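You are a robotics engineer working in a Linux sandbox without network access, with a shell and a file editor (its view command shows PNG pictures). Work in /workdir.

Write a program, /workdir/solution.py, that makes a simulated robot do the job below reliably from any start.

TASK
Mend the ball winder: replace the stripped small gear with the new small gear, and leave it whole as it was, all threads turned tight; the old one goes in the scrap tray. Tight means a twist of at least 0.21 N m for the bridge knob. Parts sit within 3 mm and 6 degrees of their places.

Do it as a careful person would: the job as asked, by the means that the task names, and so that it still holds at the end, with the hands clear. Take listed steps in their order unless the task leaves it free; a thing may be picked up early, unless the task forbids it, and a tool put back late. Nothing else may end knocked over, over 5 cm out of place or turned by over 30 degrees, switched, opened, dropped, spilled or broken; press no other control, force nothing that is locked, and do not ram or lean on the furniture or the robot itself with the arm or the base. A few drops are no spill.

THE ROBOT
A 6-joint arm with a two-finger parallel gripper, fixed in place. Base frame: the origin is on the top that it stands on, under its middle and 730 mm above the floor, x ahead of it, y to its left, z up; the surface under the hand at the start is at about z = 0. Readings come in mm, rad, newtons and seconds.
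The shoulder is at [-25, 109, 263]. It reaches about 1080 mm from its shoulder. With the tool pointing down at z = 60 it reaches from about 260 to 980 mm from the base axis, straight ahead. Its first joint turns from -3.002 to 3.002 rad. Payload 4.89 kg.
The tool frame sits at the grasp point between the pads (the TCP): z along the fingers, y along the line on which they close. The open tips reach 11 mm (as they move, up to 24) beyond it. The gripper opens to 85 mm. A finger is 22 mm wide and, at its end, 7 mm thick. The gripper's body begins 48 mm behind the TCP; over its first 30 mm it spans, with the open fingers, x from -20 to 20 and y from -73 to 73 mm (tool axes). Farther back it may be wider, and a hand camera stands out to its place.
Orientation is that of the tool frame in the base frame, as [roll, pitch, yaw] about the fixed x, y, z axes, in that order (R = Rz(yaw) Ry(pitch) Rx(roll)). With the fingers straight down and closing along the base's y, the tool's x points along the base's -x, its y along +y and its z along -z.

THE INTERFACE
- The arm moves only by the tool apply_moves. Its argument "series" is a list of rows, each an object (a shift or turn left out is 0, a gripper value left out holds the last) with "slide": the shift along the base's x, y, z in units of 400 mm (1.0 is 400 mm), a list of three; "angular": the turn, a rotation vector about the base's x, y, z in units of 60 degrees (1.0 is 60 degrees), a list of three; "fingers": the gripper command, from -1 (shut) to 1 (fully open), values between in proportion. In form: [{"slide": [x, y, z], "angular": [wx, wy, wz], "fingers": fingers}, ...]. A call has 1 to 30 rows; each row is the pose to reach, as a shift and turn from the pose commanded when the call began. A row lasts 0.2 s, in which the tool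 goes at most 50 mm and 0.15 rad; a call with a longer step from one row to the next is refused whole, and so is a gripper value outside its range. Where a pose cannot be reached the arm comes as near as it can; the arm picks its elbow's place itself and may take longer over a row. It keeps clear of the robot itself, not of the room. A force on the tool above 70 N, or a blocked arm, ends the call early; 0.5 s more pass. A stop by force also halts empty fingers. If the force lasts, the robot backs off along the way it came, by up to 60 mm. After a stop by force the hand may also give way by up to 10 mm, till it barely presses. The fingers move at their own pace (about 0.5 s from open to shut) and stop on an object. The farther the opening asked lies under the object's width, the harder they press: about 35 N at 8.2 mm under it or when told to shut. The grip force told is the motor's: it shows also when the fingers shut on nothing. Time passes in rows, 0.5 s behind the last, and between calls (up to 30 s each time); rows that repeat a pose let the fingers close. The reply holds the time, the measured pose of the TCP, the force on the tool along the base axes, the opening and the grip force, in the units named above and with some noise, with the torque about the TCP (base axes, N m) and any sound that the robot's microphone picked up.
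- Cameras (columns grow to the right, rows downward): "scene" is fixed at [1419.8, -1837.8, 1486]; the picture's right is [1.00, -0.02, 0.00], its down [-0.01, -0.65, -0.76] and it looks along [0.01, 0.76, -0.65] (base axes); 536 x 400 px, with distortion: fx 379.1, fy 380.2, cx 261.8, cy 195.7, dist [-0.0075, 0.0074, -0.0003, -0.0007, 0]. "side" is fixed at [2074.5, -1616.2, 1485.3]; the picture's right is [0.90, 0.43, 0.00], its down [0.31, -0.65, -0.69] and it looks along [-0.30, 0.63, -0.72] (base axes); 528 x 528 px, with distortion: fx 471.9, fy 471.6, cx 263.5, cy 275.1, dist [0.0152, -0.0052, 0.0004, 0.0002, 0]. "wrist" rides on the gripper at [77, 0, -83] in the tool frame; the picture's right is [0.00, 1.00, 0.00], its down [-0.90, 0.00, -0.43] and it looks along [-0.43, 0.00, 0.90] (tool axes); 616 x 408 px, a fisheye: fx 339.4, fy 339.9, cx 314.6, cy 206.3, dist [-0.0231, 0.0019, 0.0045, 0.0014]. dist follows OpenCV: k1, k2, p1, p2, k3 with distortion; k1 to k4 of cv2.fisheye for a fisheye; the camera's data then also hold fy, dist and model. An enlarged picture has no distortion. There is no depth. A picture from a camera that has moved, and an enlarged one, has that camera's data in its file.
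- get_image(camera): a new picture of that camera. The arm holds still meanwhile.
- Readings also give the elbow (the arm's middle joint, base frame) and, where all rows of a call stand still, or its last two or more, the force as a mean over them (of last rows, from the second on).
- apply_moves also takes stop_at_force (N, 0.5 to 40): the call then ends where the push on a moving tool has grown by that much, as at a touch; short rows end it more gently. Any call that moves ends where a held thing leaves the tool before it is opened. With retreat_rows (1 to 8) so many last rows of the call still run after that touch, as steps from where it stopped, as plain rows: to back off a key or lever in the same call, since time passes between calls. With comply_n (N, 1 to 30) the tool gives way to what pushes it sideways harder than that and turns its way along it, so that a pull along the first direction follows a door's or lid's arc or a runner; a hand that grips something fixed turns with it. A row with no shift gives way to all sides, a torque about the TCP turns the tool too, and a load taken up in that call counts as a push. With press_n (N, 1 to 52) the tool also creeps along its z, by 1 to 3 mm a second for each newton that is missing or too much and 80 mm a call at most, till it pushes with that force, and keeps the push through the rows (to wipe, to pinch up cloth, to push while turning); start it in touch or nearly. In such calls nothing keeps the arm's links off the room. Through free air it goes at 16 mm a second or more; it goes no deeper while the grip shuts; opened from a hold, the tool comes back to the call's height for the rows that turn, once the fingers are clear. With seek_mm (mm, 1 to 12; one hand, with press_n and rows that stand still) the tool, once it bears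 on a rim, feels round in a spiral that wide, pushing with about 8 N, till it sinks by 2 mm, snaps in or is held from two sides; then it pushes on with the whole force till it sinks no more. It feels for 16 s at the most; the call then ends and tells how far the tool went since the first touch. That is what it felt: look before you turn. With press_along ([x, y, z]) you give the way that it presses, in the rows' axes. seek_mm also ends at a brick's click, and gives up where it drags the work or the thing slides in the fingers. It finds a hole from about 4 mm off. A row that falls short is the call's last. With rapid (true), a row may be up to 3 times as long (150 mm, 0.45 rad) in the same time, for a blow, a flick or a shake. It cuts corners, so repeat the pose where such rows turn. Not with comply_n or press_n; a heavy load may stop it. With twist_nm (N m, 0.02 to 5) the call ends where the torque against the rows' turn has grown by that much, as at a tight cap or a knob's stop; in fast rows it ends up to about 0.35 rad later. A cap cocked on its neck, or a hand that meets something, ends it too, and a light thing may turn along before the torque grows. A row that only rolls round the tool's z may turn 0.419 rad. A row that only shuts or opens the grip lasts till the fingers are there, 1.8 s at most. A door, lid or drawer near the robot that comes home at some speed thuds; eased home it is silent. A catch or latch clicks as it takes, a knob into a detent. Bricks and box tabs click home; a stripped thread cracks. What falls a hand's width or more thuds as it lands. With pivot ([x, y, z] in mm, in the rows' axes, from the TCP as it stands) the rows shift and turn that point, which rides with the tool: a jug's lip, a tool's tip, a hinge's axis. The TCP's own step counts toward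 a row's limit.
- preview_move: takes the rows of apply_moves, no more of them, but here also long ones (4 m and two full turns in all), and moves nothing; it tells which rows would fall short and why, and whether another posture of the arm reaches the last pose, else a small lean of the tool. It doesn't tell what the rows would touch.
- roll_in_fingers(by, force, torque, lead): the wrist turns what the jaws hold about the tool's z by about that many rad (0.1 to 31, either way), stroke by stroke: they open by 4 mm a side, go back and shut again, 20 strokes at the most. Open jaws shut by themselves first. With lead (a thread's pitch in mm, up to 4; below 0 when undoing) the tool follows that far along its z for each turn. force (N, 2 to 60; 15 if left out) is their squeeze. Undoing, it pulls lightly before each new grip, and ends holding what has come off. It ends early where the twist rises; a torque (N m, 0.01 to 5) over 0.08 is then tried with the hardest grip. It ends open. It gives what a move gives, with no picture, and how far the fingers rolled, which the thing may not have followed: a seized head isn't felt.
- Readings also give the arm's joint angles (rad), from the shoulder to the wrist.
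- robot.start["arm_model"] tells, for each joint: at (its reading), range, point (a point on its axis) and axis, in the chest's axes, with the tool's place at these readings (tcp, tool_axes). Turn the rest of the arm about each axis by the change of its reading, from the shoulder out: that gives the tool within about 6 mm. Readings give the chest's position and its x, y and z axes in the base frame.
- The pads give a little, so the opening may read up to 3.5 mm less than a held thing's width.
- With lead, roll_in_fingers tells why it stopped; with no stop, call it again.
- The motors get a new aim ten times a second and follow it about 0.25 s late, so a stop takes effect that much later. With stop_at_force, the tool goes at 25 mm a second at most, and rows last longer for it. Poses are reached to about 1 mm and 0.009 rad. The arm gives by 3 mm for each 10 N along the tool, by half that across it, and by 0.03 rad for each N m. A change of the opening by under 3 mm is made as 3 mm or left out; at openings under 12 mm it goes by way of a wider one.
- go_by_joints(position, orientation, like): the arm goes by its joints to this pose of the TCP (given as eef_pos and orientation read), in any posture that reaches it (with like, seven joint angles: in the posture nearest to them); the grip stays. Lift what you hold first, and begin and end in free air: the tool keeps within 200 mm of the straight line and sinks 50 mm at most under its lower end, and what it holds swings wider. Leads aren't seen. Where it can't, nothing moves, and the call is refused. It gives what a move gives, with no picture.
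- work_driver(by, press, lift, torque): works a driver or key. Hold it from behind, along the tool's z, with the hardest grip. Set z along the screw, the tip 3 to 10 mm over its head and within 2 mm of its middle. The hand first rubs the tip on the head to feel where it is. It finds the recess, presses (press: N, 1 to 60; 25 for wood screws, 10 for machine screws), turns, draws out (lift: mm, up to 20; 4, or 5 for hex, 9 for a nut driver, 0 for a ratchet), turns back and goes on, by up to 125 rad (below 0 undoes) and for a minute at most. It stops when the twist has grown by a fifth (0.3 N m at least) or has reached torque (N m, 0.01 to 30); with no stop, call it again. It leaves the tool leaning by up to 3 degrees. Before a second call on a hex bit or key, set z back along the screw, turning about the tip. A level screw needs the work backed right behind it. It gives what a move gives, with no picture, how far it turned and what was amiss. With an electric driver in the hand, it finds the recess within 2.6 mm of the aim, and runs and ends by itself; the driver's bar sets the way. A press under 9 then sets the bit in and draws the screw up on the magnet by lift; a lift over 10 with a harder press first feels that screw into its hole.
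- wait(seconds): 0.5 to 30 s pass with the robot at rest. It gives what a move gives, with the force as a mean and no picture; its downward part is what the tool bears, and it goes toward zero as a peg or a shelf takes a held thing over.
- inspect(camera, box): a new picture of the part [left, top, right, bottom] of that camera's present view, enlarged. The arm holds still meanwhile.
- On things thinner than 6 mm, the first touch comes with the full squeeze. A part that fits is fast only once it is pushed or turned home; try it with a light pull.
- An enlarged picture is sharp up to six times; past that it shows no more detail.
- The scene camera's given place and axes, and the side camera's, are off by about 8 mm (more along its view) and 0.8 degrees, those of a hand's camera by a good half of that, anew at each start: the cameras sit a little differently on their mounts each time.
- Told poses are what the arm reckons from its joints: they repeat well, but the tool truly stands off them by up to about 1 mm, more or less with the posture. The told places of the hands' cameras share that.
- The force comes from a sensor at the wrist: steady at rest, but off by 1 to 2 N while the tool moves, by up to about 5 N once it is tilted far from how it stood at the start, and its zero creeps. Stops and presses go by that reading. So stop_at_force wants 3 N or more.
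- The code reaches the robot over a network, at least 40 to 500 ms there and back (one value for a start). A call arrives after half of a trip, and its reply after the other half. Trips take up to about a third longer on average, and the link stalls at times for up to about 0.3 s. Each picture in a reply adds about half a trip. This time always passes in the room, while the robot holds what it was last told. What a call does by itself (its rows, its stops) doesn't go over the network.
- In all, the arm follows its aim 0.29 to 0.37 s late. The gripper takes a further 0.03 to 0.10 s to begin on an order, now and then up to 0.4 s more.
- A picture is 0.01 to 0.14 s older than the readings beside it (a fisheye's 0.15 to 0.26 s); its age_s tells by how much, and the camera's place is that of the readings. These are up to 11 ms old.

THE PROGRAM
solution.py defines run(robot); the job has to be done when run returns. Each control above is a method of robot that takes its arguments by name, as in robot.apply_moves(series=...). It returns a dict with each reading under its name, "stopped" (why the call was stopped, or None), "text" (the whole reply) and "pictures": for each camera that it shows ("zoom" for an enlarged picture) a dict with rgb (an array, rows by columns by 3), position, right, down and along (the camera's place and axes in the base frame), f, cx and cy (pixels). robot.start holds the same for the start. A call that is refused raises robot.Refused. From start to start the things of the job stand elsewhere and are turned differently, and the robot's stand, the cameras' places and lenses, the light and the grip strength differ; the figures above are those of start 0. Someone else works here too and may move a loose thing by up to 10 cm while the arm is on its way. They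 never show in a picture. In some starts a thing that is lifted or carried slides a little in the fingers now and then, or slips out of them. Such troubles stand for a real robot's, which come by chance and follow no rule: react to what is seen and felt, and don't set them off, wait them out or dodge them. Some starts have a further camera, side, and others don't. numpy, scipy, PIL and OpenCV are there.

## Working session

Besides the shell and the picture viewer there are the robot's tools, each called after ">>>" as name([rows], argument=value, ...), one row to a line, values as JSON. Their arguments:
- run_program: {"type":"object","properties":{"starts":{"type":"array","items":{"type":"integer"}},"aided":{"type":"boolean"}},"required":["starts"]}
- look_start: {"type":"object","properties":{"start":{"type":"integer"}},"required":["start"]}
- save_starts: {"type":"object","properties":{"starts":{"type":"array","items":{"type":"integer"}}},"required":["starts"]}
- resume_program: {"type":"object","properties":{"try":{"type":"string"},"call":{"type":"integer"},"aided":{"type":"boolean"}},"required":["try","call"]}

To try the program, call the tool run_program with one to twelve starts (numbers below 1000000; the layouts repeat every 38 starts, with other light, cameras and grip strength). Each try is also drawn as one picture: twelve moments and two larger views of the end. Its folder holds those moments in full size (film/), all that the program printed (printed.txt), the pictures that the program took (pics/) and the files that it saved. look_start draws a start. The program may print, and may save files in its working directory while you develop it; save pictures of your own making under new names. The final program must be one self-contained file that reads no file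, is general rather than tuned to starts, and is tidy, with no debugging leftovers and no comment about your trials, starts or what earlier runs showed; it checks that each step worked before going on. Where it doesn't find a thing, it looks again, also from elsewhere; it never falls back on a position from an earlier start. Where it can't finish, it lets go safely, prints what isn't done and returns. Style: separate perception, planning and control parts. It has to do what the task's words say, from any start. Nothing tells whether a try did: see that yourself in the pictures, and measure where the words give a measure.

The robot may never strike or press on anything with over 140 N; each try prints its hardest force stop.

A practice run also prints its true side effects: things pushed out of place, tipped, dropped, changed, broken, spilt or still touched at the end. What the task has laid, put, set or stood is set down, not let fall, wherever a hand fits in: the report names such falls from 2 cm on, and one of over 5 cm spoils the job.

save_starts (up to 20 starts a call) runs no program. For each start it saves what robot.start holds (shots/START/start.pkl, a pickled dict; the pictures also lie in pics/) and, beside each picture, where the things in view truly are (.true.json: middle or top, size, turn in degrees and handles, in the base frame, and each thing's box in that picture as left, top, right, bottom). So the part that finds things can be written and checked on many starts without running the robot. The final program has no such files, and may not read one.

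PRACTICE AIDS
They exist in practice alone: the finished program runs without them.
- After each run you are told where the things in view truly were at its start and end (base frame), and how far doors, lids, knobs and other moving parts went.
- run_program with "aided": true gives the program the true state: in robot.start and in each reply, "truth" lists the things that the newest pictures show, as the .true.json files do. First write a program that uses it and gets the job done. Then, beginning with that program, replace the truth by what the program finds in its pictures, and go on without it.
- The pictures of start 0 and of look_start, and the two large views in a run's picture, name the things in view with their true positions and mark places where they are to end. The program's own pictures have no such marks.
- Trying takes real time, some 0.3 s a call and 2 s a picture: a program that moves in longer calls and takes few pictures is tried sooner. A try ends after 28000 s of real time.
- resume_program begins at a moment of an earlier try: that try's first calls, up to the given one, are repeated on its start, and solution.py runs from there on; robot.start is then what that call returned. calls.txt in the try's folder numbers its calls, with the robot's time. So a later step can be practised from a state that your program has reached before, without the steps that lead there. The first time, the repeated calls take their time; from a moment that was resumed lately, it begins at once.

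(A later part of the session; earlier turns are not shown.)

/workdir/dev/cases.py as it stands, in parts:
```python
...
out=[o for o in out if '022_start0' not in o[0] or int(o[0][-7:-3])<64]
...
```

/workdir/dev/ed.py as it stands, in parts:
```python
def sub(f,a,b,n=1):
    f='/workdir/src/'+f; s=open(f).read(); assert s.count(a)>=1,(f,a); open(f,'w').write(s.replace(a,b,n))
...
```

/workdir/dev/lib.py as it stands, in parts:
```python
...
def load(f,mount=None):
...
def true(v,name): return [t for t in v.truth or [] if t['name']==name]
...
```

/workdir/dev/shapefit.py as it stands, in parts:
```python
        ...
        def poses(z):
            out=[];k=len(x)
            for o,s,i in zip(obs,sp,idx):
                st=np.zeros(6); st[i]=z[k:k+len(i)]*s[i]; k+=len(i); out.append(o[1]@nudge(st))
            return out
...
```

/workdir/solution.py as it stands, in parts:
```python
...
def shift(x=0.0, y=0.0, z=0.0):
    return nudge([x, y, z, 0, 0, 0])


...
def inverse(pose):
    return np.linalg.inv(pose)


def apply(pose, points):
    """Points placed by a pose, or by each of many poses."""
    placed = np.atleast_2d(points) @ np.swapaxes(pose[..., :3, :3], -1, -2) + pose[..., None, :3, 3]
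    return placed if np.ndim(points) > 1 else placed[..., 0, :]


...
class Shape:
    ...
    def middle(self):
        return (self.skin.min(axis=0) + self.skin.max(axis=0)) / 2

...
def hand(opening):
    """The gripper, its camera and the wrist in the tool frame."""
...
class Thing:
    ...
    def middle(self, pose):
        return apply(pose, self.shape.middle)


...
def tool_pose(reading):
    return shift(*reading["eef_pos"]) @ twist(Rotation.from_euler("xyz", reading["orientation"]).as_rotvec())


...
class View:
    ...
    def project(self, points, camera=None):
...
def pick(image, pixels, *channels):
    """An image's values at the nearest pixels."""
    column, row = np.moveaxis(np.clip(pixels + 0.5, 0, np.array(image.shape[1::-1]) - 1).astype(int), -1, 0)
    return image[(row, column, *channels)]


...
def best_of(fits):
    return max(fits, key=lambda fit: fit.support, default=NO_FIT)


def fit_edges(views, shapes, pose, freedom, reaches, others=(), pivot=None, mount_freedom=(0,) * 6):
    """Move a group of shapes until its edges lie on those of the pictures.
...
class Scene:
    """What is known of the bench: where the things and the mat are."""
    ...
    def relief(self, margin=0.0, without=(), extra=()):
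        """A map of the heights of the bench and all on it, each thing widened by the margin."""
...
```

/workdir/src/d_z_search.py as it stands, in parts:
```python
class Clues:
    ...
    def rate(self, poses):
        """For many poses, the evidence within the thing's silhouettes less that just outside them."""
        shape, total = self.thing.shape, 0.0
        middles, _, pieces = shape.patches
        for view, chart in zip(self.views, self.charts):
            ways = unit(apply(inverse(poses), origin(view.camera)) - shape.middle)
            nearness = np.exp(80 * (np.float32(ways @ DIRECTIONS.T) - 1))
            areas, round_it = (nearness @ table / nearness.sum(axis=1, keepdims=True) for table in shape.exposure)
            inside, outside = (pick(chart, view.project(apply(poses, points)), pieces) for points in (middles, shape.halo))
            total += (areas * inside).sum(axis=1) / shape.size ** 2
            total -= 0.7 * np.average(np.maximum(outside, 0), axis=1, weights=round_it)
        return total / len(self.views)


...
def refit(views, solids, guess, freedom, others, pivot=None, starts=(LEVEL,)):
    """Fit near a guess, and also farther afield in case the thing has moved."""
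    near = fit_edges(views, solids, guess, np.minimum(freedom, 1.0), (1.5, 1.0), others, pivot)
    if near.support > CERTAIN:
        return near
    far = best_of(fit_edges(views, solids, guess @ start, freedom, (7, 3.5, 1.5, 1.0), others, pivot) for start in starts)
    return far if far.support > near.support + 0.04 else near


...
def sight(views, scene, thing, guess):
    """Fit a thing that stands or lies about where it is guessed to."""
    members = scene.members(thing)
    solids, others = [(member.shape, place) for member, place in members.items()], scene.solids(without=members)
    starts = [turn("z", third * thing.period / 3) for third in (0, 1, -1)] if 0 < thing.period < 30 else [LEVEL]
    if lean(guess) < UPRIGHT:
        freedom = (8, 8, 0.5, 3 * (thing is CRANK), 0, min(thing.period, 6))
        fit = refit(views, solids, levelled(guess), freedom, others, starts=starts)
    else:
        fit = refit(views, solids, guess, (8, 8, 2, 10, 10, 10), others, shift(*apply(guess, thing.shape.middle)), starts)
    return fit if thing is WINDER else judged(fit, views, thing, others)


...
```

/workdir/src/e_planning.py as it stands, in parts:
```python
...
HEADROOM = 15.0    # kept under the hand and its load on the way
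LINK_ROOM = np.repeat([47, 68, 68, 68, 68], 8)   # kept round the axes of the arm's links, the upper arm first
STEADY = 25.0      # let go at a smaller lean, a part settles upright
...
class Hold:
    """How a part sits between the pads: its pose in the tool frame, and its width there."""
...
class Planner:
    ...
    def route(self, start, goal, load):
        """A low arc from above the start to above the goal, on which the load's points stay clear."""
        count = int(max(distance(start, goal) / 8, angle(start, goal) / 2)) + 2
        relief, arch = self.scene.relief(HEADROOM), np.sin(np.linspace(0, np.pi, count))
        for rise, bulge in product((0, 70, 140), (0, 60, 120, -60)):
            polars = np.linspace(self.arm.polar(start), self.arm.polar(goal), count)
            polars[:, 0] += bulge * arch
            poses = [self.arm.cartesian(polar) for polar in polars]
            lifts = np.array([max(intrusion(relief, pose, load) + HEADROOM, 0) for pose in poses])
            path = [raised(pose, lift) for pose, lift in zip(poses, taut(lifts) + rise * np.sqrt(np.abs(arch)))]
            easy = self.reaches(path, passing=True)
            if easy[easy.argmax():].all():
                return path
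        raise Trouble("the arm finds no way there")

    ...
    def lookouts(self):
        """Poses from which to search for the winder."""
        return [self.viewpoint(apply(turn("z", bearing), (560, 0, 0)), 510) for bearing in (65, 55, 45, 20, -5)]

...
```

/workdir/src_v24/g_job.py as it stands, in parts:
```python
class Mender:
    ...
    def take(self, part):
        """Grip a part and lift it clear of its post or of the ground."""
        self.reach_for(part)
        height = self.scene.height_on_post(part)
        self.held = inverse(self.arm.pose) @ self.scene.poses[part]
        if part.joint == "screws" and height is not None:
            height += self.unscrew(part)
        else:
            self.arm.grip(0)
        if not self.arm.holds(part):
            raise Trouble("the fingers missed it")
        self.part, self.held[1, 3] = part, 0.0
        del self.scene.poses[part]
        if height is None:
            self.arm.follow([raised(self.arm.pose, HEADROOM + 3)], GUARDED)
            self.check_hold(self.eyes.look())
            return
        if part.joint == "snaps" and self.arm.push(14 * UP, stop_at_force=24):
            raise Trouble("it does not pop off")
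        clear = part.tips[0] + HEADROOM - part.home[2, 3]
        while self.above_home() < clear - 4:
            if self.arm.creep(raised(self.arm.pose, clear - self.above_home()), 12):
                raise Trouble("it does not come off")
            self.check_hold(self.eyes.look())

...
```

```bash
cd /workdir; cat src/g_job.py
```

```text
class Mender:
    """The job, step by step. A step that fails raises Trouble."""

    ATTEMPTS = 10
    TIGHT = 0.38   # N m

    def __init__(self, robot):
        self.arm = Arm(robot)
        self.eyes = Eyes(self.arm)
        self.scene = Scene()
        self.planner = Planner(robot.start, self.scene)
        self.hold = None   # of the part that is between the fingers

    # ---- Getting about ----

    def lift(self):
        """Raise the held part clear of all that is under it; tells whether it came."""
        start = self.arm.pose
        for _ in range(3):
            rise = intrusion(self.scene.relief(4), self.arm.pose, self.hold.points) + HEADROOM
            if rise < 4:
                return True
            if self.arm.creep(raised(self.arm.pose, rise), 12):
                self.arm.creep(start)
                return False
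            self.look()
        return False

    def fly(self, goal, opening=None):
        """Go to a pose, or to as near over it as the way is free."""
        load = hand(round(max(self.arm.opening, opening or 0))).skin
        if self.hold:
            if not self.lift():
                raise Trouble("it does not come off")
            load = np.vstack([load, self.hold.points])
        self.arm.follow(self.planner.route(self.arm.pose, goal, load), CAREFUL if self.hold else BRISK, opening)

    def travel(self, goal, opening=None):
        self.fly(goal, opening)
        if distance(self.arm.pose, goal) > 3 and self.arm.creep(goal):
            raise Trouble("the hand met something on its way")

    # ---- Looking ----

    def look(self):
        """A picture. It also brings the pose of the part between the fingers up to date."""
        view = self.eyes.look()
        if self.hold:
            part, held = self.hold.part, self.hold.pose
            if not self.arm.holds:
                raise Trouble("it is no longer between the fingers")
            fit = sight_in_hand([self.eyes.zoom(view, part.shape, view.tool @ held), view], self.scene, part, held)
            if fit.support > POSSIBLE:
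                self.hold = Hold(part, fit.pose, self.hold.width)
            view.load = [(part.shape, view.tool @ self.hold.pose)]
        return view

    def tour(self, poses):
        """Pictures from those of the poses that there are."""
        for pose in poses:
            if pose is not None:
                self.fly(pose, None if self.hold else FULL_OPENING)
                yield self.look()

    def examine(self, thing, guess):
        """Near pictures, from several sides, of the place where a thing is guessed to be."""
        views = []
        for view in self.tour(self.planner.sides(thing.middle(guess), 170 + 1.5 * thing.shape.size)):
            views += [view, self.eyes.zoom(view, thing.shape, guess, 0.8)]
            views[-1].load = view.load
        return views

    def sightings(self, thing, rounds):
        """Fits from near by of whatever may be a thing in some rounds of pictures."""
        ruled_out = []
        for views in rounds:
            for _ in range(3):
                hint = search(views, self.scene, thing, ruled_out)
                if hint.support > POSSIBLE:
                    near = self.examine(thing, hint.pose)
                    yield search(near, self.scene, thing)
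                    views = views + near[::2]
                ruled_out.append(thing.middle(hint.pose))

    def find(self, thing, views=()):
        """Look for a thing in the pictures given, over the place where it was, and then all over the mat."""
        tours = [self.planner.overviews(places) for places in self.planner.OVERVIEWS]
        if thing in self.scene.poses:
            tours.insert(0, [self.planner.viewpoint(thing.middle(self.scene.poses[thing]) * [1, 1, 0], 320)])
            if thing is not WINDER:
                del self.scene.poses[thing]
        best = NO_FIT
        for fit in self.sightings(thing, chain([views], (list(self.tour(poses)) for poses in tours))):
            best = best_of([best, fit])
            if best.support > LIKELY:
                break
        if best.support < SURE:
            raise Trouble(f"the {thing.name} was not found")
        self.scene.put(thing, best.pose)

    def locate(self, thing):
        """Bring a thing's pose up to date from where the hand is; tells whether it is still where it was."""
        before, view = self.scene.poses[thing], self.look()
        height = self.scene.height_on_post(thing)
        for each in (thing,) if height is None else (WINDER, thing):
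            if height is None or each is WINDER:
                fit = sight([view], self.scene, each, self.scene.poses[each])
            else:
                fit = sight_on_post([view], self.scene, each, height)
            if stands(fit, [view], self.scene, each):
                self.scene.put(each, fit.pose)
            elif not is_hidden(view, self.scene, each):
                self.find(each)
                return False
        return alike(before, self.scene.poses[thing], 5, 15)

    def survey(self):
        """Find the winder, calibrate the camera on it, and find the mat, the new gear and the tray."""
        fits = map(search_winder, self.tour(self.planner.lookouts()))
        fit = next((fit for fit in fits if fit.support > LIKELY), None)
        if fit is None:
            raise Trouble("the winder was not found")
        self.scene.put(WINDER, fit.pose)
        self.scene.fixtures = [(BACKDROP, fit.pose)]
        for part in (*COVERING, OLD_GEAR):
            self.scene.put(part, self.scene.home(part))
        overviews = list(self.tour(self.planner.overviews(self.planner.OVERVIEWS[0])))
        sides = list(self.tour(self.planner.sides(apply(fit.pose, (45, 0, 30)), 330)))
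        fit = calibrate(overviews + sides, fit.pose)
        if fit.support < SURE:
            raise Trouble("the pictures of the winder do not agree")
        self.eyes.mount = fit.mount
        self.scene.put(WINDER, fit.pose)
        self.scene.map_mat(overviews)
        self.find(TRAY, overviews)
        self.find(NEW_GEAR, overviews)

    # ---- Taking and letting go ----

    def centre_on(self, part):
        """With the open fingers about a part's place, tell whether it is still there, and centre them on it."""
        tool, pose, view = self.arm.aim, self.scene.poses[part], self.look()
        if is_hidden(view, self.scene, part):
            return True
        views = [self.eyes.zoom(view, part.shape, pose), view]
        fit = sight(views, self.scene, part, pose)
        goal = carried(tool, fit.pose @ inverse(pose))
        if distance(goal, tool) > 3 or not stands(fit, views, self.scene, part):
            return False
        self.scene.put(part, fit.pose)
        self.arm.creep(goal, step=FEELING)
        return True

    def reach_for(self, part):
        """Bring the open fingers round a part, following it if it is moved meanwhile. Gives the hold to come."""
        for _ in range(self.ATTEMPTS):
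            (tool, hold), pose = self.planner.grasp(part), self.scene.poses[part]
            self.travel(standoff(tool), hold.opening)
            if not self.locate(part):
                continue
            tool = carried(tool, self.scene.poses[part] @ inverse(pose))
            self.arm.follow([standoff(tool)], CAREFUL)
            self.arm.creep(tool)
            if distance(self.arm.pose, tool) < 2.5 and self.centre_on(part):
                return Hold(part, inverse(self.arm.pose) @ self.scene.poses[part], hold.width, hold.opening - hold.width)
            self.planner.failed_grasps.append(tool)
            self.arm.follow([standoff(tool)], CAREFUL)
        raise Trouble("the hand does not get round it")

    def take(self, part):
        """Grip a part and lift it clear of its post or of the ground."""
        self.hold = self.reach_for(part)
        on_post = self.scene.height_on_post(part) is not None
        del self.scene.poses[part]
        if part.joint == "screws" and on_post:
            self.unscrew()
        elif not self.arm.shut_on(self.hold.width):
            self.release()
            raise Trouble("the fingers missed it")
        if part.joint == "snaps" and on_post and self.arm.push(14 * UP, stop_at_force=24):
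            raise Trouble("it does not pop off")
        if not self.lift():
            raise Trouble("it does not come off")

    def release(self):
        """Open the fingers and draw them back."""
        hold, self.hold = self.hold, None
        self.scene.put(hold.part, self.arm.pose @ hold.pose)
        self.arm.grip(hold.opening)
        self.arm.follow([standoff(self.arm.pose)], CAREFUL / 2)

    def set_down(self, place):
        """Lower the held part, which hangs over the place, until it is borne; let go, and see how it lies."""
        part, tool = self.hold.part, self.hold.tool(place)
        ground = under(self.scene.relief(), part.middle(place))
        if self.arm.creep(raised(tool, 5)) or not self.arm.creep(raised(tool, -14), 4, FEELING):
            raise Trouble("it did not come to stand where expected")
        self.release()
        self.scene.put(part, raised(levelled(place), ground - place[2, 3]) if lean(place) < STEADY else place)
        self.locate(part)

    def park(self):
        """Stand the held part on a free place of the mat."""
        part = self.hold.part
        for _ in range(self.ATTEMPTS):
            planned, place = self.hold, self.planner.parking(self.hold)
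            self.planner.tried_spots.append(part.middle(place))
            self.travel(planned.tool(raised(place, HEADROOM + 3)))
            self.look()
            if alike(planned.pose, self.hold.pose, 4, 5):
                break
        self.set_down(place)
        if lean(self.scene.poses[part]) > UPRIGHT:
            raise Trouble("it does not stand upright yet")

    def scrap(self):
        part = self.hold.part
        for _ in range(self.ATTEMPTS):
            self.travel(standoff(self.hold.tool(raised(self.planner.place_in_tray(self.hold), 40))))
            if self.locate(TRAY):
                break
        place = self.planner.place_in_tray(self.hold)
        self.travel(self.hold.tool(raised(place, 40)))
        self.set_down(place)
        self.locate(TRAY)
        *aside, height = part.middle(inverse(self.scene.poses[TRAY]) @ self.scene.poses[part])
        if np.abs(aside).max() > 30 or height > 35:
            raise Trouble("it is not in the scrap tray")

    # ---- Putting parts on ----

    def above_home(self):
        return origin(inverse(self.scene.home(self.hold.part)) @ self.arm.pose @ self.hold.pose)[2]

    def line_up(self, tip):
        """Hold the part right over a post, a little above its tip."""
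        part = self.hold.part
        spin = turn("z", np.ptp(SWEEP) * (part.joint == "screws"))

        def aim():
            if not self.hold.is_usual:
                raise Trouble("it has to be set down and taken anew")
            return self.hold.tool(raised(self.scene.home(part), tip + HEADROOM - part.home[2, 3]) @ spin)

        if tip == part.tips[0]:
            self.travel(aim())
        for _ in range(self.ATTEMPTS):
            if distance(self.arm.pose, aim()) > 3 and self.arm.creep(aim()):
                raise Trouble("it met something over its post")
            if not self.locate(WINDER):
                raise Trouble("the winder has been moved")
            close = alike(self.arm.pose, aim(), 2, 1.5)
            self.arm.creep(aim(), step=FEELING)
            if close:
                return
        raise Trouble("it does not line up with its post")

    def slide_on(self, rest):
        """Lower the held part on its post, giving way to the side, till it bears at most `rest` above its home."""
        part, unloaded, sought = self.hold.part, self.arm.force, 0
        for _ in range(25):
            height = self.above_home()
            at_tip = min(abs(height + part.home[2, 3] - tip) for tip in part.tips) < HEADROOM + 2
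            slow = at_tip or height < rest + 14
            depth = 18 if slow else min(height - rest - 10, 45)
            aside = (self.arm.force - unloaded) * [1, 1, 0]
            if np.linalg.norm(aside) > 2:
                self.arm.push(0.12 * aside)
            if not self.arm.push(-depth * UP, FEELING if slow else GUARDED, stop_at_force=7):
                continue
            stuck = height - self.above_home() < 1.5
            if stuck:
                self.look()
            if self.above_home() < rest:
                return
            if stuck:
                sought += 1
                if sought > 2:
                    break
                self.arm.seek()
        raise Trouble("it does not go down on its post")

    def snap_on(self):
        for depth in (7, 2, 2):
            self.arm.push(-depth * UP, 1.0)
            if "snap" in self.arm.sounds:
                break
        self.arm.push(origin(self.arm.pose) - origin(self.arm.aim))
        if "snap" not in self.arm.sounds:
            raise Trouble("it does not snap home")

    def put_on(self):
        part = self.hold.part
        for tip in part.tips:
            self.line_up(tip)
        self.arm.sounds = ""
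        self.slide_on({"slides": 2.0, "snaps": 3.5, "screws": 10.0}[part.joint])
        if part.joint == "snaps":
            self.snap_on()
        if part.joint == "screws":
            self.screw_on()
        self.release()
        self.scene.put(part, self.scene.home(part))
        self.locate(part)
        if not self.scene.is_home(part):
            raise Trouble("it does not sit in its place")

    # ---- The knobs ----

    def knob_hand(self, centre, azimuth):
        return shift(*centre) @ facing(self.planner.along + FRONT + azimuth)

    def regrip(self, centre, azimuth):
        """Open the fingers, swing them round the knob to an azimuth, and shut them."""
        here, there = moved(self.arm.aim, centre - origin(self.arm.aim)), self.knob_hand(centre, azimuth)
        self.arm.run(self.arm.aim, [here] * 2 + spaced([here, there], BRISK, 0.4) + [there], self.hold.opening - 2)
        if not self.arm.shut_on(self.hold.width):
            raise Trouble("the fingers missed it")

    def stroke(self, centre, azimuth, load=0.0, **limits):
        """Turn the gripped knob to an azimuth, then pull it by `load` mm of the arm's give."""
        goal = self.knob_hand(centre, azimuth)
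        rows = spaced([self.arm.aim, goal], BRISK, 0.4) + [raised(goal, load)] * 3
        return self.arm.run(self.arm.aim, rows, **limits)

    def unscrew(self):
        """Turn the knob that the fingers are round off its stud."""
        self.arm.aim = self.arm.pose
        centre, unloaded = origin(self.arm.pose), self.arm.force
        for _ in range(30):
            self.regrip(centre, SWEEP[0])
            centre = centre + LEAD * UP
            self.stroke(centre + 0.5 * UP, SWEEP[1], load=3.0)
            if self.arm.pose[2, 3] > centre[2] + 2.2 and self.arm.force[2] > unloaded[2] - 2.5:
                return
        raise Trouble("it does not come off its stud")

    def screw_on(self):
        """Turn the held knob, which rests on its stud, down to the bridge and tight."""
        centre, unloaded = origin(self.arm.pose), self.arm.force
        self.arm.push(-UP)
        self.stroke(centre - (LEAD + 1) * UP, SWEEP[0], load=4.0)
        if self.arm.force[2] > unloaded[2] - 3:
            raise Trouble("its thread does not take")
        centre = centre - LEAD * UP
        for _ in range(25):
            self.regrip(centre, SWEEP[1])
            centre = centre - LEAD * UP
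            if self.stroke(centre - 0.5 * UP, SWEEP[0], twist_nm=0.15):
                break
        if abs(self.above_home()) > 2.5:
            raise Trouble("it did not come down to the bridge")
        there, tight = self.knob_hand(origin(self.arm.pose), 125), 0
        for _ in range(5):
            self.arm.grip(self.hold.opening - 2)
            self.arm.run(self.arm.pose, spaced([self.arm.pose, there], BRISK, 0.4) + [there])
            stopped = self.arm.call("roll_in_fingers", by=1.2, force=60, torque=self.TIGHT, lead=THREAD_PITCH)
            tight = tight + 1 if "torque asked" in stopped else 0
            if tight == 2:
                return
        raise Trouble("it does not get tight")

    # ---- The whole job ----

    def recover(self, part):
        """After a trouble, free the hand and see where a part is. Tells whether it was still held and is now parked."""
        if self.hold and self.arm.holds and self.lift():
            self.park()
            return True
        if self.hold:
            self.release()
        self.find(part)
        return False

    def move(self, part, deliver):
        """Take a part and deliver it, trying anew after each trouble."""
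        self.planner.tried_spots, self.planner.failed_grasps = [], []
        for attempt in range(self.ATTEMPTS):
            try:
                if not (attempt and self.recover(part) and deliver == self.park):
                    self.take(part)
                    deliver()
                return
            except Trouble as trouble:
                print(f"{part.name}: {trouble}")
        raise Trouble(f"the {part.name} could not be moved")

    def steps(self):
        """The job's steps in their order: what each is called, and what does it."""
        moves = [("take off the", part, self.park) for part in COVERING] + [("scrap the", OLD_GEAR, self.scrap)]
        moves += [("put on the", part, self.put_on) for part in (NEW_GEAR, *reversed(COVERING))]
        return [("survey the bench", self.survey)] + [
            (f"{words} {part.name}", partial(self.move, part, deliver)) for words, part, deliver in moves]

    def withdraw(self):
        """Set down whatever is still held, and take the hand away."""
        with suppress(Trouble):
            if self.hold and self.arm.holds:
                self.park()
        with suppress(Trouble):
            if self.hold:
                if self.arm.holds:
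                    self.arm.creep(raised(self.arm.pose, -self.arm.pose[2, 3]), 4)
                self.release()
            if WINDER in self.scene.poses:
                next(self.tour(self.planner.overviews([(45, 0)])), None)


def run(robot):
    mender = Mender(robot)
    steps = mender.steps()
    try:
        while steps:
            steps[0][1]()
            del steps[0]
        print("The winder is mended.")
    except Trouble as trouble:
        print(f"Stopped, because {trouble}. Not done: {', '.join(words for words, _ in steps)}.")
    finally:
        mender.withdraw()
```

```bash
cd /workdir; cat > /tmp/lf.py <<'E'
import pickle,glob,sys
for run in sys.argv[1:]:
    last=None
    for f in sorted(glob.glob(f'runs/{run}/v_*.pk')):
        p=pickle.load(open(f,'rb'))
        for t in p['truth']:
            if 'leaflet' in t['name'] or 'sheet' in t['name']:
                k=(t['name'],tuple(t.get('centre') or t.get('top')),t['yaw'],t.get('tilt'))
                if k!=last: print(run,f[-9:],k, t.get('size'))
                last=k
E
python3 /tmp/lf.py 029_start5005 028_start5005 029_start5007 029_start5001; cat dev/lib.py; cat dev/show.py
```

```text
029_start5005 v_0002.pk ('ball winder leaflet', (148.0, 496.0, 207.0), 74.0, 16) [420.0, 193.0, 265.0]
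029_start5005 v_0052.pk ('ball winder leaflet', (54.0, 519.0, 213.0), 88.0, 0) [420.0, 193.0, 265.0]
029_start5005 v_0058.pk ('ball winder leaflet', (49.0, 518.0, 213.0), 90.0, 0) [420.0, 193.0, 265.0]
028_start5005 v_0002.pk ('ball winder leaflet', (149.0, 496.0, 207.0), 75.0, 16) [420.0, 193.0, 265.0]
028_start5005 v_0052.pk ('ball winder leaflet', (57.0, 518.0, 213.0), 89.0, 0) [420.0, 193.0, 265.0]
028_start5005 v_0058.pk ('ball winder leaflet', (52.0, 517.0, 213.0), 90.0, 0) [420.0, 193.0, 265.0]
028_start5005 v_0112.pk ('ball winder leaflet', (48.0, 521.0, 214.0), 90.0, 1) [420.0, 193.0, 265.0]
028_start5005 v_0113.pk ('ball winder leaflet', (47.0, 521.0, 215.0), 90.0, 1) [420.0, 193.0, 265.0]
028_start5005 v_0116.pk ('ball winder leaflet', (26.0, 516.0, 213.0), 86.0, 0) [420.0, 193.0, 265.0]
029_start5007 v_0002.pk ('ball winder leaflet', (8.0, 480.0, 213.0), 91.0, 0) [420.0, 193.0, 265.0]
029_start5001 v_0002.pk ('ball winder leaflet', (7.0, 480.0, 213.0), 90.0, 0) [420.0, 193.0, 265.0]
import glob,pickle,sys,time
_src=''.join(open(f).read() for f in sorted(glob.glob('/workdir/src/[a-y]_*.py')))
import os; _p='/tmp/_all.py'; open(_p+str(os.getpid()),'w').write(_src); os.replace(_p+str(os.getpid()),_p)
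exec(compile(_src,'/tmp/_all.py','exec'))
np.set_printoptions(precision=2,suppress=True,linewidth=200)
THINGS={t.name:t for t in (WINDER,TRAY,*COVERING,OLD_GEAR,NEW_GEAR)}
def load(f,mount=None):
    d=pickle.load(open(f,'rb'))
    if f.endswith('.pkl'):
        T=shift(*d['eef']); T[:3,:3]=d['R']; v=View(d,T,d['width'],np.eye(4) if mount is None else mount)
    else:
        c=d['told']; P=dict(rgb=cv2.imdecode(d['jpg'],1),position=c[:3,3],right=c[:3,0],down=c[:3,1],along=c[:3,2],f=d['focal'][0],fy=d['focal'][1],cx=d['centre'][0],cy=d['centre'][1],dist=d['fisheye'],model='fisheye' if d['fisheye'] else None)
        v=View(P,d['tool'],d['opening'],d['mount'] if mount is None else mount)
        sc=v.scene=Scene(); sc.poses={THINGS[n]:p for n,p in d['poses'].items()}; sc.fixtures=[(BACKDROP,p) for p in d['fixtures']]
        v.part=THINGS.get(d['part']); v.held=d['held']
        if WINDER in sc.poses: paint(sc.mat,cells(apply(sc.fixtures[0][1] if sc.fixtures else sc.poses[WINDER],[(x,y,0) for x in (-390,490) for y in (-210,120)])),1)
    v.truth=d.get('truth'); v.name=f; v.extra=d; return v
def six(T): return np.r_[T[:3,3],np.degrees(Rotation.from_matrix(T[:3,:3]).as_rotvec())]
def overlay(v,items,k=2,others=()):
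    im=cv2.resize(v.rgb,None,fx=k,fy=k,interpolation=cv2.INTER_CUBIC)
    for i,(s,p) in enumerate(items):
        if all(pc.slack>=ROUGH for pc in s.pieces) and not s.marks: continue
        pts,*_=edge_points(v,s,p,[*items[:i],*items[i+1:],*others])
        for q in v.project(apply(p,pts)): cv2.circle(im,tuple(np.int32(((q+.5)*k-.5)*16)),12,(0,255,255),-1,cv2.LINE_AA,4)
    return im
def save(ims,cols=2,out='/tmp/m.png'):
    h=max(i.shape[0] for i in ims); w=max(i.shape[1] for i in ims); rows=(len(ims)+cols-1)//cols
    M=np.zeros((h*rows,w*cols,3),np.uint8)
    for n,i in enumerate(ims): M[n//cols*h:n//cols*h+i.shape[0],n%cols*w:n%cols*w+i.shape[1]]=i
    cv2.imwrite(out,M[:,:,::-1])
def true(v,name): return [t for t in v.truth or [] if t['name']==name]
def label(im,t):
    im=np.ascontiguousarray(im); cv2.putText(im,t,(3,14),0,.5,(255,255,0),1); return im
# usage: show.py rundir n1 n2 ... ; shows the saved views with the believed poses
exec(open('/workdir/dev/lib.py').read())
ims=[]
for a in sys.argv[1:]:
    if not a.isdigit(): run=glob.glob(f'/workdir/runs/{a}')[0]; continue
    v=load(f'{run}/v_{int(a):04d}.pk'); items=v.scene.solids()+([(v.part.shape,v.tool@v.held)] if v.part else [])
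    im=overlay(v,items,k=1) if v.fisheye else cv2.resize(overlay(v,items,k=1),(408,408),interpolation=cv2.INTER_AREA)
    ims.append(label(im,run.split('/')[-1]+' '+a))
save(ims,min(3,len(ims)))
```

```bash
cd /workdir; head -20 runs/029_start5005/log.txt | cut -c1-200; ls runs/029_start5005 | grep -v '^v_'; cat runs/029_start5005/printed.txt | head -40; head -8 runs/029_start5005/calls.txt | cut -c1-300
```

```text
[1 4s]     . apply 14  p [372.2 507.2 391.7] o [ 0 25] f [ 1.6  1.9 -0.4] tz 0.14 w 85.2 0.0   
[2 4s]   winder 0.81 at [260.9 478.1  92.5] err [-4.1  3.1 -0.5] yaw 89.8/90.0 lean 0.0/0
[3 11s]     . apply 10  p [419.  262.9 293.2] o [ 0 25] f [ 1.5  1.1 -0.9] tz 0.12 w 85.2 0.0   
[5 15s]     . apply 13  p [419.8 683.  293.4] o [ 0 25] f [ 0.8  2.3 -0.6] tz 0.06 w 85.2 0.1   
[7 19s]     . apply 13  p [260.9 477.9 276.8] o [70  0] f [-0.3  0.2 -0.2] tz 0.01 w 85.2 0.1   
[9 24s]     . apply 21  p [261.  478.3 276.7] o [-70   0] f [-0.6 -0.1  0.2] tz 0.0 w 85.2 0.1   
[11 28s]     . apply 12  p [260.4 478.6 276.4] o [0 0] f [-0.   0.1  0. ] tz 0.01 w 85.2 0.1   
[13 31s]     . apply 10  p [454.4 477.3 176.3] o [ 0 55] f [ 2.4  2.5 -0.8] tz 0.32 w 85.2 0.2   
[14 31s]   calibrate 6 0.82 [-2.3  3.7 -0.5  0.1  0.2 -0.4] at [265.5 475.3  92.5] err [ 0.5  0.3 -0.5] yaw 90.1/90.0 lean 0.0/0
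[14 31s] FIND scrap tray 
[14 31s]   SEARCH v_0014 2 scrap tray 0.60 at [369.9 770.9  13. ] err [-0.1  0.9 -0. ] yaw 91.6/90.0 lean 0.0/None
[14 31s] EXAMINE scrap tray at [369.9 770.9  13. ] err [-0.1  0.9 -0. ] yaw 91.6/90.0 lean 0.0/None
[15 38s]     . apply 15  p [370.  770.7 259.9] o [70  0] f [-0.5  0.7 -0.1] tz 0.01 w 85.2 0.2   
[18 44s]     . apply 21  p [369.9 771.4 260.5] o [-70   0] f [-0.3  0.3  0.3] tz 0.01 w 85.2 0.0   
[21 48s]     . apply 12  p [369.4 771.3 259.3] o [0 0] f [-0.1  0.2 -0.1] tz 0.01 w 85.2 0.0   
[24 52s]     . apply 10  p [522.  700.5 191.2] o [-25  45] f [ 2.2  1.6 -0.5] tz 0.23 w 85.2 0.1   
[26 52s]   SEARCH v_0026 8 scrap tray 0.97 at [370.9 770.7  12.9] err [ 0.9  0.7 -0.1] yaw 0.1/90.0 lean 0.0/None
[26 52s] FIND new gear 
[26 52s]   SEARCH v_0026 2 new gear 0.69 at [426.1 350.   26.6] err [ 1.1 -0.  -0.4] yaw 12.1/-168.0 lean 0.0/0
[26 52s] EXAMINE new gear at [426.1 350.   26.6] err [ 1.1 -0.  -0.4] yaw 12.1/-168.0 lean 0.0/0
calls.txt
film
film.png
log.txt
printed.txt
solution.py
right bridge knob: it slipped from the fingers
right bridge knob: it slipped from the fingers
right bridge knob: it slipped from the fingers
right bridge knob: it has to be set down and taken anew
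The winder is mended.
1 3.8 s apply_moves
2 4.1 s get_image
3 11.0 s apply_moves
4 11.2 s get_image
5 14.9 s apply_moves
6 15.2 s get_image
7 18.8 s apply_moves
8 19.1 s get_image
```

>>> look_start(start=5005)

```text
clock: 0.0
eef_pos: [-91.1, 490.5, 339.7]
orientation: [3.14, 0.0, 3.141]
ft_force: [0.0, 0.0, 0.0]
torque: [0.0, 0.0, 0.0]
width: 85.2
gripper_force: 0.1
joint angles: [1.606, 0.042, 0.0, 1.805, 1.847, 1.571, 1.606]
elbow: [52.0, 16.9, 688.0]
chest position: [-0.1, -0.2, 262.9]
chest axes: [[1.0, -0.0002, 0.0], [0.0002, 1.0, 0.0], [0.0, 0.0, 1.0]]
pictures: runs/030_start5005/pics/000_scene.png, runs/030_start5005/pics/000_wrist.png, runs/030_start5005/pics/000_side.png
```

View /workdir/runs/030_start5005/pics/000_side.png

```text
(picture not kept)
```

View /workdir/runs/030_start5005/pics/000_wrist.png

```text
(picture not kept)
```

```bash
cd /workdir; cat dev/layouts.py; ls shots | head -50 | tr '\n' ' '; python3 - <<'E'
import pickle,glob,json
for s in range(38):
    try: d=pickle.load(open(f'shots/{s}/start.pkl','rb'))
    except Exception as e: print(s,e); continue
    T={}
    for f in glob.glob(f'shots/{s}/pics/*.true.json'):
        j=json.load(open(f))
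        for t in (j if isinstance(j,list) else j.get('things',[])): T[t['name']]=t
    l=T.get('ball winder leaflet',{}); w=T.get('ball winder base',{})
    print(s,d['eef_pos'],'leaflet',l.get('centre') or l.get('top'),l.get('yaw'),'winder',w.get('centre') or w.get('top'))
E
```

```text
import json
def layout(n):
    T={}
    for f in glob.glob(f'/workdir/shots/{n}/pics/*.true.json'):
        d=json.load(open(f))
        for t in (d if isinstance(d,list) else d.get('things',d)): T.setdefault(t['name'],t)
    st=pickle.load(open(f'/workdir/shots/{n}/start.pkl','rb')); sc=Scene(); pl=Planner(st,sc)
    pl.lo=[p is not None for p in pl.lookouts()]; pl.first=pl.route(tool_pose(st),next(p for p in pl.lookouts() if p is not None),hand(85).skin)
    c=T['winding cone']['centre']; W=shift(c[0],c[1],9)@turn('z',90); sc.put(WINDER,W); sc.fixtures=[(BACKDROP,W)]
    for p in (*COVERING,OLD_GEAR): sc.put(p,sc.home(p))
    paint(sc.mat,cells(apply(W,[(x,y,0) for x in (-388,488) for y in (-208,118)])),1)
    g=T['new small gear']['centre']; sc.put(NEW_GEAR,shift(g[0],g[1],9)@turn('z',90))
    t=T.get('scrap tray') or T.get('winder scrap') or dict(top=[c[0]+105,c[1]+340],yaw=90); q=t.get('centre') or t['top']; sc.put(TRAY,shift(q[0],q[1],9)@turn('z',t['yaw']))
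    return sc,pl
def load_of(h): return np.vstack([hand(round(h.width)).skin,h.points])
def az(pl,tool): return np.degrees(pl.arm.polar(tool)[3:5]).round().astype(int).tolist()
0 1 10 11 12 13 14 15 16 17 18 19 2 20 21 22 23 24 25 26 27 28 29 3 30 31 32 33 34 35 36 37 4 5 6 7 8 9 0 [400.5, 434.4, 351.2] leaflet [7.0, 480.0, 213.0] 90.0 winder [265.0, 475.0, 93.0]
1 [-11.2, 519.3, 344.0] leaflet [7.0, 480.0, 213.0] 90.0 winder [265.0, 475.0, 93.0]
2 [-144.2, 359.8, 368.9] leaflet [-43.0, 530.0, 213.0] 90.0 winder None
3 [25.5, 559.7, 444.5] leaflet [3.0, 480.0, 213.0] 90.0 winder None
4 [-87.1, 378.0, 396.9] leaflet [7.0, 480.0, 213.0] 90.0 winder None
5 [-66.7, 556.5, 412.0] leaflet [5.0, 529.0, 213.0] 89.0 winder None
6 [-86.8, 466.3, 405.9] leaflet [9.0, 531.0, 213.0] 91.0 winder None
7 [403.7, 494.8, 387.1] leaflet None None winder [265.0, 425.0, 93.0]
8 [298.7, 363.4, 397.5] leaflet [7.0, 480.0, 213.0] 90.0 winder [265.0, 475.0, 93.0]
9 [274.4, 411.9, 415.5] leaflet [7.0, 480.0, 213.0] 90.0 winder [265.0, 475.0, 93.0]
10 [385.4, 274.4, 390.9] leaflet None None winder None
11 [310.5, 389.3, 375.1] leaflet [7.0, 430.0, 213.0] 90.0 winder [265.0, 425.0, 93.0]
12 [148.1, 494.8, 340.7] leaflet [7.0, 480.0, 213.0] 90.0 winder [265.0, 475.0, 93.0]
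13 [366.3, 359.0, 341.8] leaflet [7.0, 430.0, 213.0] 90.0 winder [265.0, 425.0, 93.0]
14 [223.8, 449.9, 414.3] leaflet [-43.0, 530.0, 213.0] 90.0 winder [215.0, 525.0, 93.0]
15 [156.7, 578.9, 401.1] leaflet [7.0, 480.0, 213.0] 90.0 winder [265.0, 475.0, 93.0]
16 [394.2, 241.5, 415.0] leaflet None None winder None
17 [89.4, 474.9, 418.3] leaflet [7.0, 530.0, 213.0] 90.0 winder [265.0, 525.0, 93.0]
18 [-0.9, 468.7, 444.4] leaflet [-43.0, 530.0, 213.0] 90.0 winder None
19 [370.1, 489.2, 353.7] leaflet [7.0, 480.0, 213.0] 90.0 winder [265.0, 475.0, 93.0]
20 [391.4, 383.8, 342.5] leaflet [7.0, 480.0, 213.0] 90.0 winder [265.0, 475.0, 93.0]
21 [382.9, 486.0, 360.0] leaflet [7.0, 480.0, 213.0] 90.0 winder [265.0, 475.0, 93.0]
22 [239.4, 560.6, 415.2] leaflet [7.0, 480.0, 213.0] 90.0 winder [265.0, 475.0, 93.0]
23 [113.8, 628.4, 364.6] leaflet [7.0, 480.0, 213.0] 90.0 winder [265.0, 475.0, 93.0]
24 [-26.8, 559.3, 390.3] leaflet [7.0, 480.0, 213.0] 90.0 winder None
25 [400.2, 456.1, 391.2] leaflet [7.0, 430.0, 213.0] 90.0 winder [265.0, 425.0, 93.0]
26 [-41.2, 612.7, 375.8] leaflet [7.0, 480.0, 213.0] 90.0 winder None
27 [333.4, 451.4, 378.4] leaflet [11.0, 479.0, 213.0] 90.0 winder [265.0, 475.0, 93.0]
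28 [-86.2, 554.0, 399.5] leaflet [7.0, 480.0, 213.0] 90.0 winder None
29 [397.3, 395.6, 430.8] leaflet None None winder [265.0, 475.0, 93.0]
30 [65.3, 481.5, 412.8] leaflet [-43.0, 530.0, 213.0] 90.0 winder [215.0, 525.0, 93.0]
31 [134.9, 575.1, 361.2] leaflet [7.0, 480.0, 213.0] 90.0 winder [265.0, 475.0, 93.0]
32 [5.0, 560.7, 420.7] leaflet [7.0, 480.0, 213.0] 90.0 winder None
33 [355.2, 445.9, 409.1] leaflet [7.0, 480.0, 213.0] 90.0 winder [265.0, 475.0, 93.0]
34 [619.9, 182.7, 371.4] leaflet None None winder None
35 [426.8, 434.7, 382.9] leaflet None None winder [265.0, 475.0, 93.0]
36 [-22.2, 643.4, 351.0] leaflet [7.0, 480.0, 213.0] 90.0 winder None
37 [161.4, 534.0, 409.5] leaflet [7.0, 480.0, 213.0] 90.0 winder [265.0, 475.0, 93.0]
```

```bash
cd /workdir; cat dev/ed.py; awk 'length > 120 {print FILENAME": "FNR": "length}' src/[a-y]_*.py
```

```text
def sub(f,a,b,n=1):
    f='/workdir/src/'+f; s=open(f).read(); assert s.count(a)>=1,(f,a); open(f,'w').write(s.replace(a,b,n))
def span(f,a,z,b):
    """replace from the start of a up to (not including) z"""
    f='/workdir/src/'+f; s=open(f).read(); i=s.index(a); j=s.index(z,i) if z else len(s); open(f,'w').write(s[:i]+b+s[j:])
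src/d_z_search.py: 45: 123
src/d_z_search.py: 130: 122
src/d_z_search.py: 148: 122
src/g_job.py: 167: 121
```

```bash
cd /workdir; python3 - <<'E'
exec(open('dev/ed.py').read())
sub('e_planning.py',"LINK_ROOM = np","UNSEEN_TOP = 380.0   # till the winder is found, anything may stand anywhere up to this height\nLINK_ROOM = np")
sub('e_planning.py',"""        relief, arch = self.scene.relief(HEADROOM), np.sin(np.linspace(0, np.pi, count))
""","""        relief = np.maximum(self.scene.relief(HEADROOM), 0 if self.scene.poses else UNSEEN_TOP)
        arch = np.sin(np.linspace(0, np.pi, count))
""")
sub('d_z_search.py',"""            inside, outside = (pick(chart, view.project(apply(poses, points)), pieces) for points in (middles, shape.halo))
""","""            inside = pick(chart, view.project(apply(poses, middles)), pieces)
            outside = pick(chart, view.project(apply(poses, shape.halo)), pieces)
""")
sub('d_z_search.py',"""    far = best_of(fit_edges(views, solids, guess @ start, freedom, (7, 3.5, 1.5, 1.0), others, pivot) for start in starts)
""","""    far = best_of(fit_edges(views, solids, guess @ start, freedom, (7, 3.5, 1.5, 1.0), others, pivot)
                  for start in starts)
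""")
sub('d_z_search.py',"""        fit = refit(views, solids, guess, (8, 8, 2, 10, 10, 10), others, shift(*apply(guess, thing.shape.middle)), starts)
""","""        fit = refit(views, solids, guess, (8, 8, 2, 10, 10, 10), others, shift(*thing.middle(guess)), starts)
""")
sub('g_job.py',"""                return Hold(part, inverse(self.arm.pose) @ self.scene.poses[part], hold.width, hold.opening - hold.width)
""","""                held = inverse(self.arm.pose) @ self.scene.poses[part]
                return Hold(part, held, hold.width, hold.opening - hold.width)
""")
E
awk 'length > 120 {print FILENAME": "FNR": "length}' src/[a-y]_*.py
cat > dev/build.sh <<'E'
#!/bin/bash
cd /workdir
python3 - "$1" <<'P'
import glob,sys
files=sorted(glob.glob('src/[a-y]_*.py' if sys.argv[1]=='final' else 'src/[a-z]_*.py'))
open('solution.py','w').write('\n\n\n'.join(open(f).read().strip('\n') for f in files)+'\n')
P
python3 -m pyflakes solution.py 2>/dev/null; python3 -c "import runpy; runpy.run_path('solution.py')"; wc -l solution.py
E
dev/build.sh
cat > /tmp/first.py <<'E'
exec(open('/workdir/dev/lib.py').read()); exec(open('/workdir/dev/layouts.py').read())
for n in range(38):
    st=pickle.load(open(f'/workdir/shots/{n}/start.pkl','rb')); sc=Scene(); pl=Planner(st,sc)
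    here=tool_pose(st); out=[]
    for p in pl.lookouts():
        if p is None: out.append(None); continue
        try:
            r=pl.route(here,p,hand(85).skin); out.append((round(min(apply(q,hand(85).skin)[:,2].min() for q in r)),round(r[-1][2,3]))); here=r[-1]
        except Trouble as t: out.append('TROUBLE')
    print(n,st['eef_pos'],out)
E
OMP_NUM_THREADS=1 python3 /tmp/first.py
```

```text
1918 solution.py
0 [400.5, 434.4, 351.2] [(395, 410), (395, 410), (395, 410), (395, 410), (395, 410)]
1 [-11.2, 519.3, 344.0] [(395, 410), (395, 410), (395, 410), (395, 410), (395, 410)]
2 [-144.2, 359.8, 368.9] [(395, 410), (395, 410), (395, 410), (395, 410), (395, 410)]
3 [25.5, 559.7, 444.5] [(395, 410), (395, 410), (395, 410), (395, 410), (395, 410)]
4 [-87.1, 378.0, 396.9] [(395, 410), (395, 410), (395, 410), (395, 410), (395, 410)]
5 [-66.7, 556.5, 412.0] [(395, 410), (395, 410), (395, 410), (395, 410), (395, 410)]
6 [-86.8, 466.3, 405.9] [(395, 410), (395, 410), (395, 410), (395, 410), (395, 410)]
7 [403.7, 494.8, 387.1] [(395, 410), (395, 410), (395, 410), (395, 410), (395, 410)]
8 [298.7, 363.4, 397.5] [(395, 410), (395, 410), (395, 410), (395, 410), (395, 410)]
9 [274.4, 411.9, 415.5] [(395, 410), (395, 410), (395, 410), (395, 410), (395, 410)]
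10 [385.4, 274.4, 390.9] [(395, 410), (395, 410), (395, 410), (395, 410), (395, 410)]
11 [310.5, 389.3, 375.1] [(395, 410), (395, 410), (395, 410), (395, 410), (395, 410)]
12 [148.1, 494.8, 340.7] [(395, 410), (395, 410), (395, 410), (395, 410), (395, 410)]
13 [366.3, 359.0, 341.8] [(395, 410), (395, 410), (395, 410), (395, 410), (395, 410)]
14 [223.8, 449.9, 414.3] [(395, 410), (395, 410), (395, 410), (395, 410), (395, 410)]
15 [156.7, 578.9, 401.1] [(395, 410), (395, 410), (395, 410), (395, 410), (395, 410)]
16 [394.2, 241.5, 415.0] [(395, 410), (395, 410), (395, 410), (395, 410), (395, 410)]
17 [89.4, 474.9, 418.3] [(395, 410), (395, 410), (395, 410), (395, 410), (395, 410)]
18 [-0.9, 468.7, 444.4] [(395, 410), (395, 410), (395, 410), (395, 410), (395, 410)]
19 [370.1, 489.2, 353.7] [(395, 410), (395, 410), (395, 410), (395, 410), (395, 410)]
20 [391.4, 383.8, 342.5] [(395, 410), (395, 410), (395, 410), (395, 410), (395, 410)]
21 [382.9, 486.0, 360.0] [(395, 410), (395, 410), (395, 410), (395, 410), (395, 410)]
22 [239.4, 560.6, 415.2] [(395, 410), (395, 410), (395, 410), (395, 410), (395, 410)]
23 [113.8, 628.4, 364.6] [(395, 410), (395, 410), (395, 410), (395, 410), (395, 410)]
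24 [-26.8, 559.3, 390.3] [(395, 410), (395, 410), (395, 410), (395, 410), (395, 410)]
25 [400.2, 456.1, 391.2] [(395, 410), (395, 410), (395, 410), (395, 410), (395, 410)]
26 [-41.2, 612.7, 375.8] [(395, 410), (395, 410), (395, 410), (395, 410), (395, 410)]
27 [333.4, 451.4, 378.4] [(395, 410), (395, 410), (395, 410), (395, 410), (395, 410)]
28 [-86.2, 554.0, 399.5] [(395, 410), (395, 410), (395, 410), (395, 410), (395, 410)]
29 [397.3, 395.6, 430.8] [(395, 410), (395, 410), (395, 410), (395, 410), (395, 410)]
30 [65.3, 481.5, 412.8] [(395, 410), (395, 410), (395, 410), (395, 410), (395, 410)]
31 [134.9, 575.1, 361.2] [(395, 410), (395, 410), (395, 410), (395, 410), (395, 410)]
32 [5.0, 560.7, 420.7] [(395, 410), (395, 410), (395, 410), (395, 410), (395, 410)]
33 [355.2, 445.9, 409.1] [(395, 410), (395, 410), (395, 410), (395, 410), (395, 410)]
34 [619.9, 182.7, 371.4] [(395, 410), (395, 410), (395, 410), (395, 410), (395, 410)]
35 [426.8, 434.7, 382.9] [(395, 410), (395, 410), (395, 410), (395, 410), (395, 410)]
36 [-22.2, 643.4, 351.0] [(395, 410), (395, 410), (395, 410), (395, 410), (395, 410)]
37 [161.4, 534.0, 409.5] [(395, 410), (395, 410), (395, 410), (395, 410), (395, 410)]
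```

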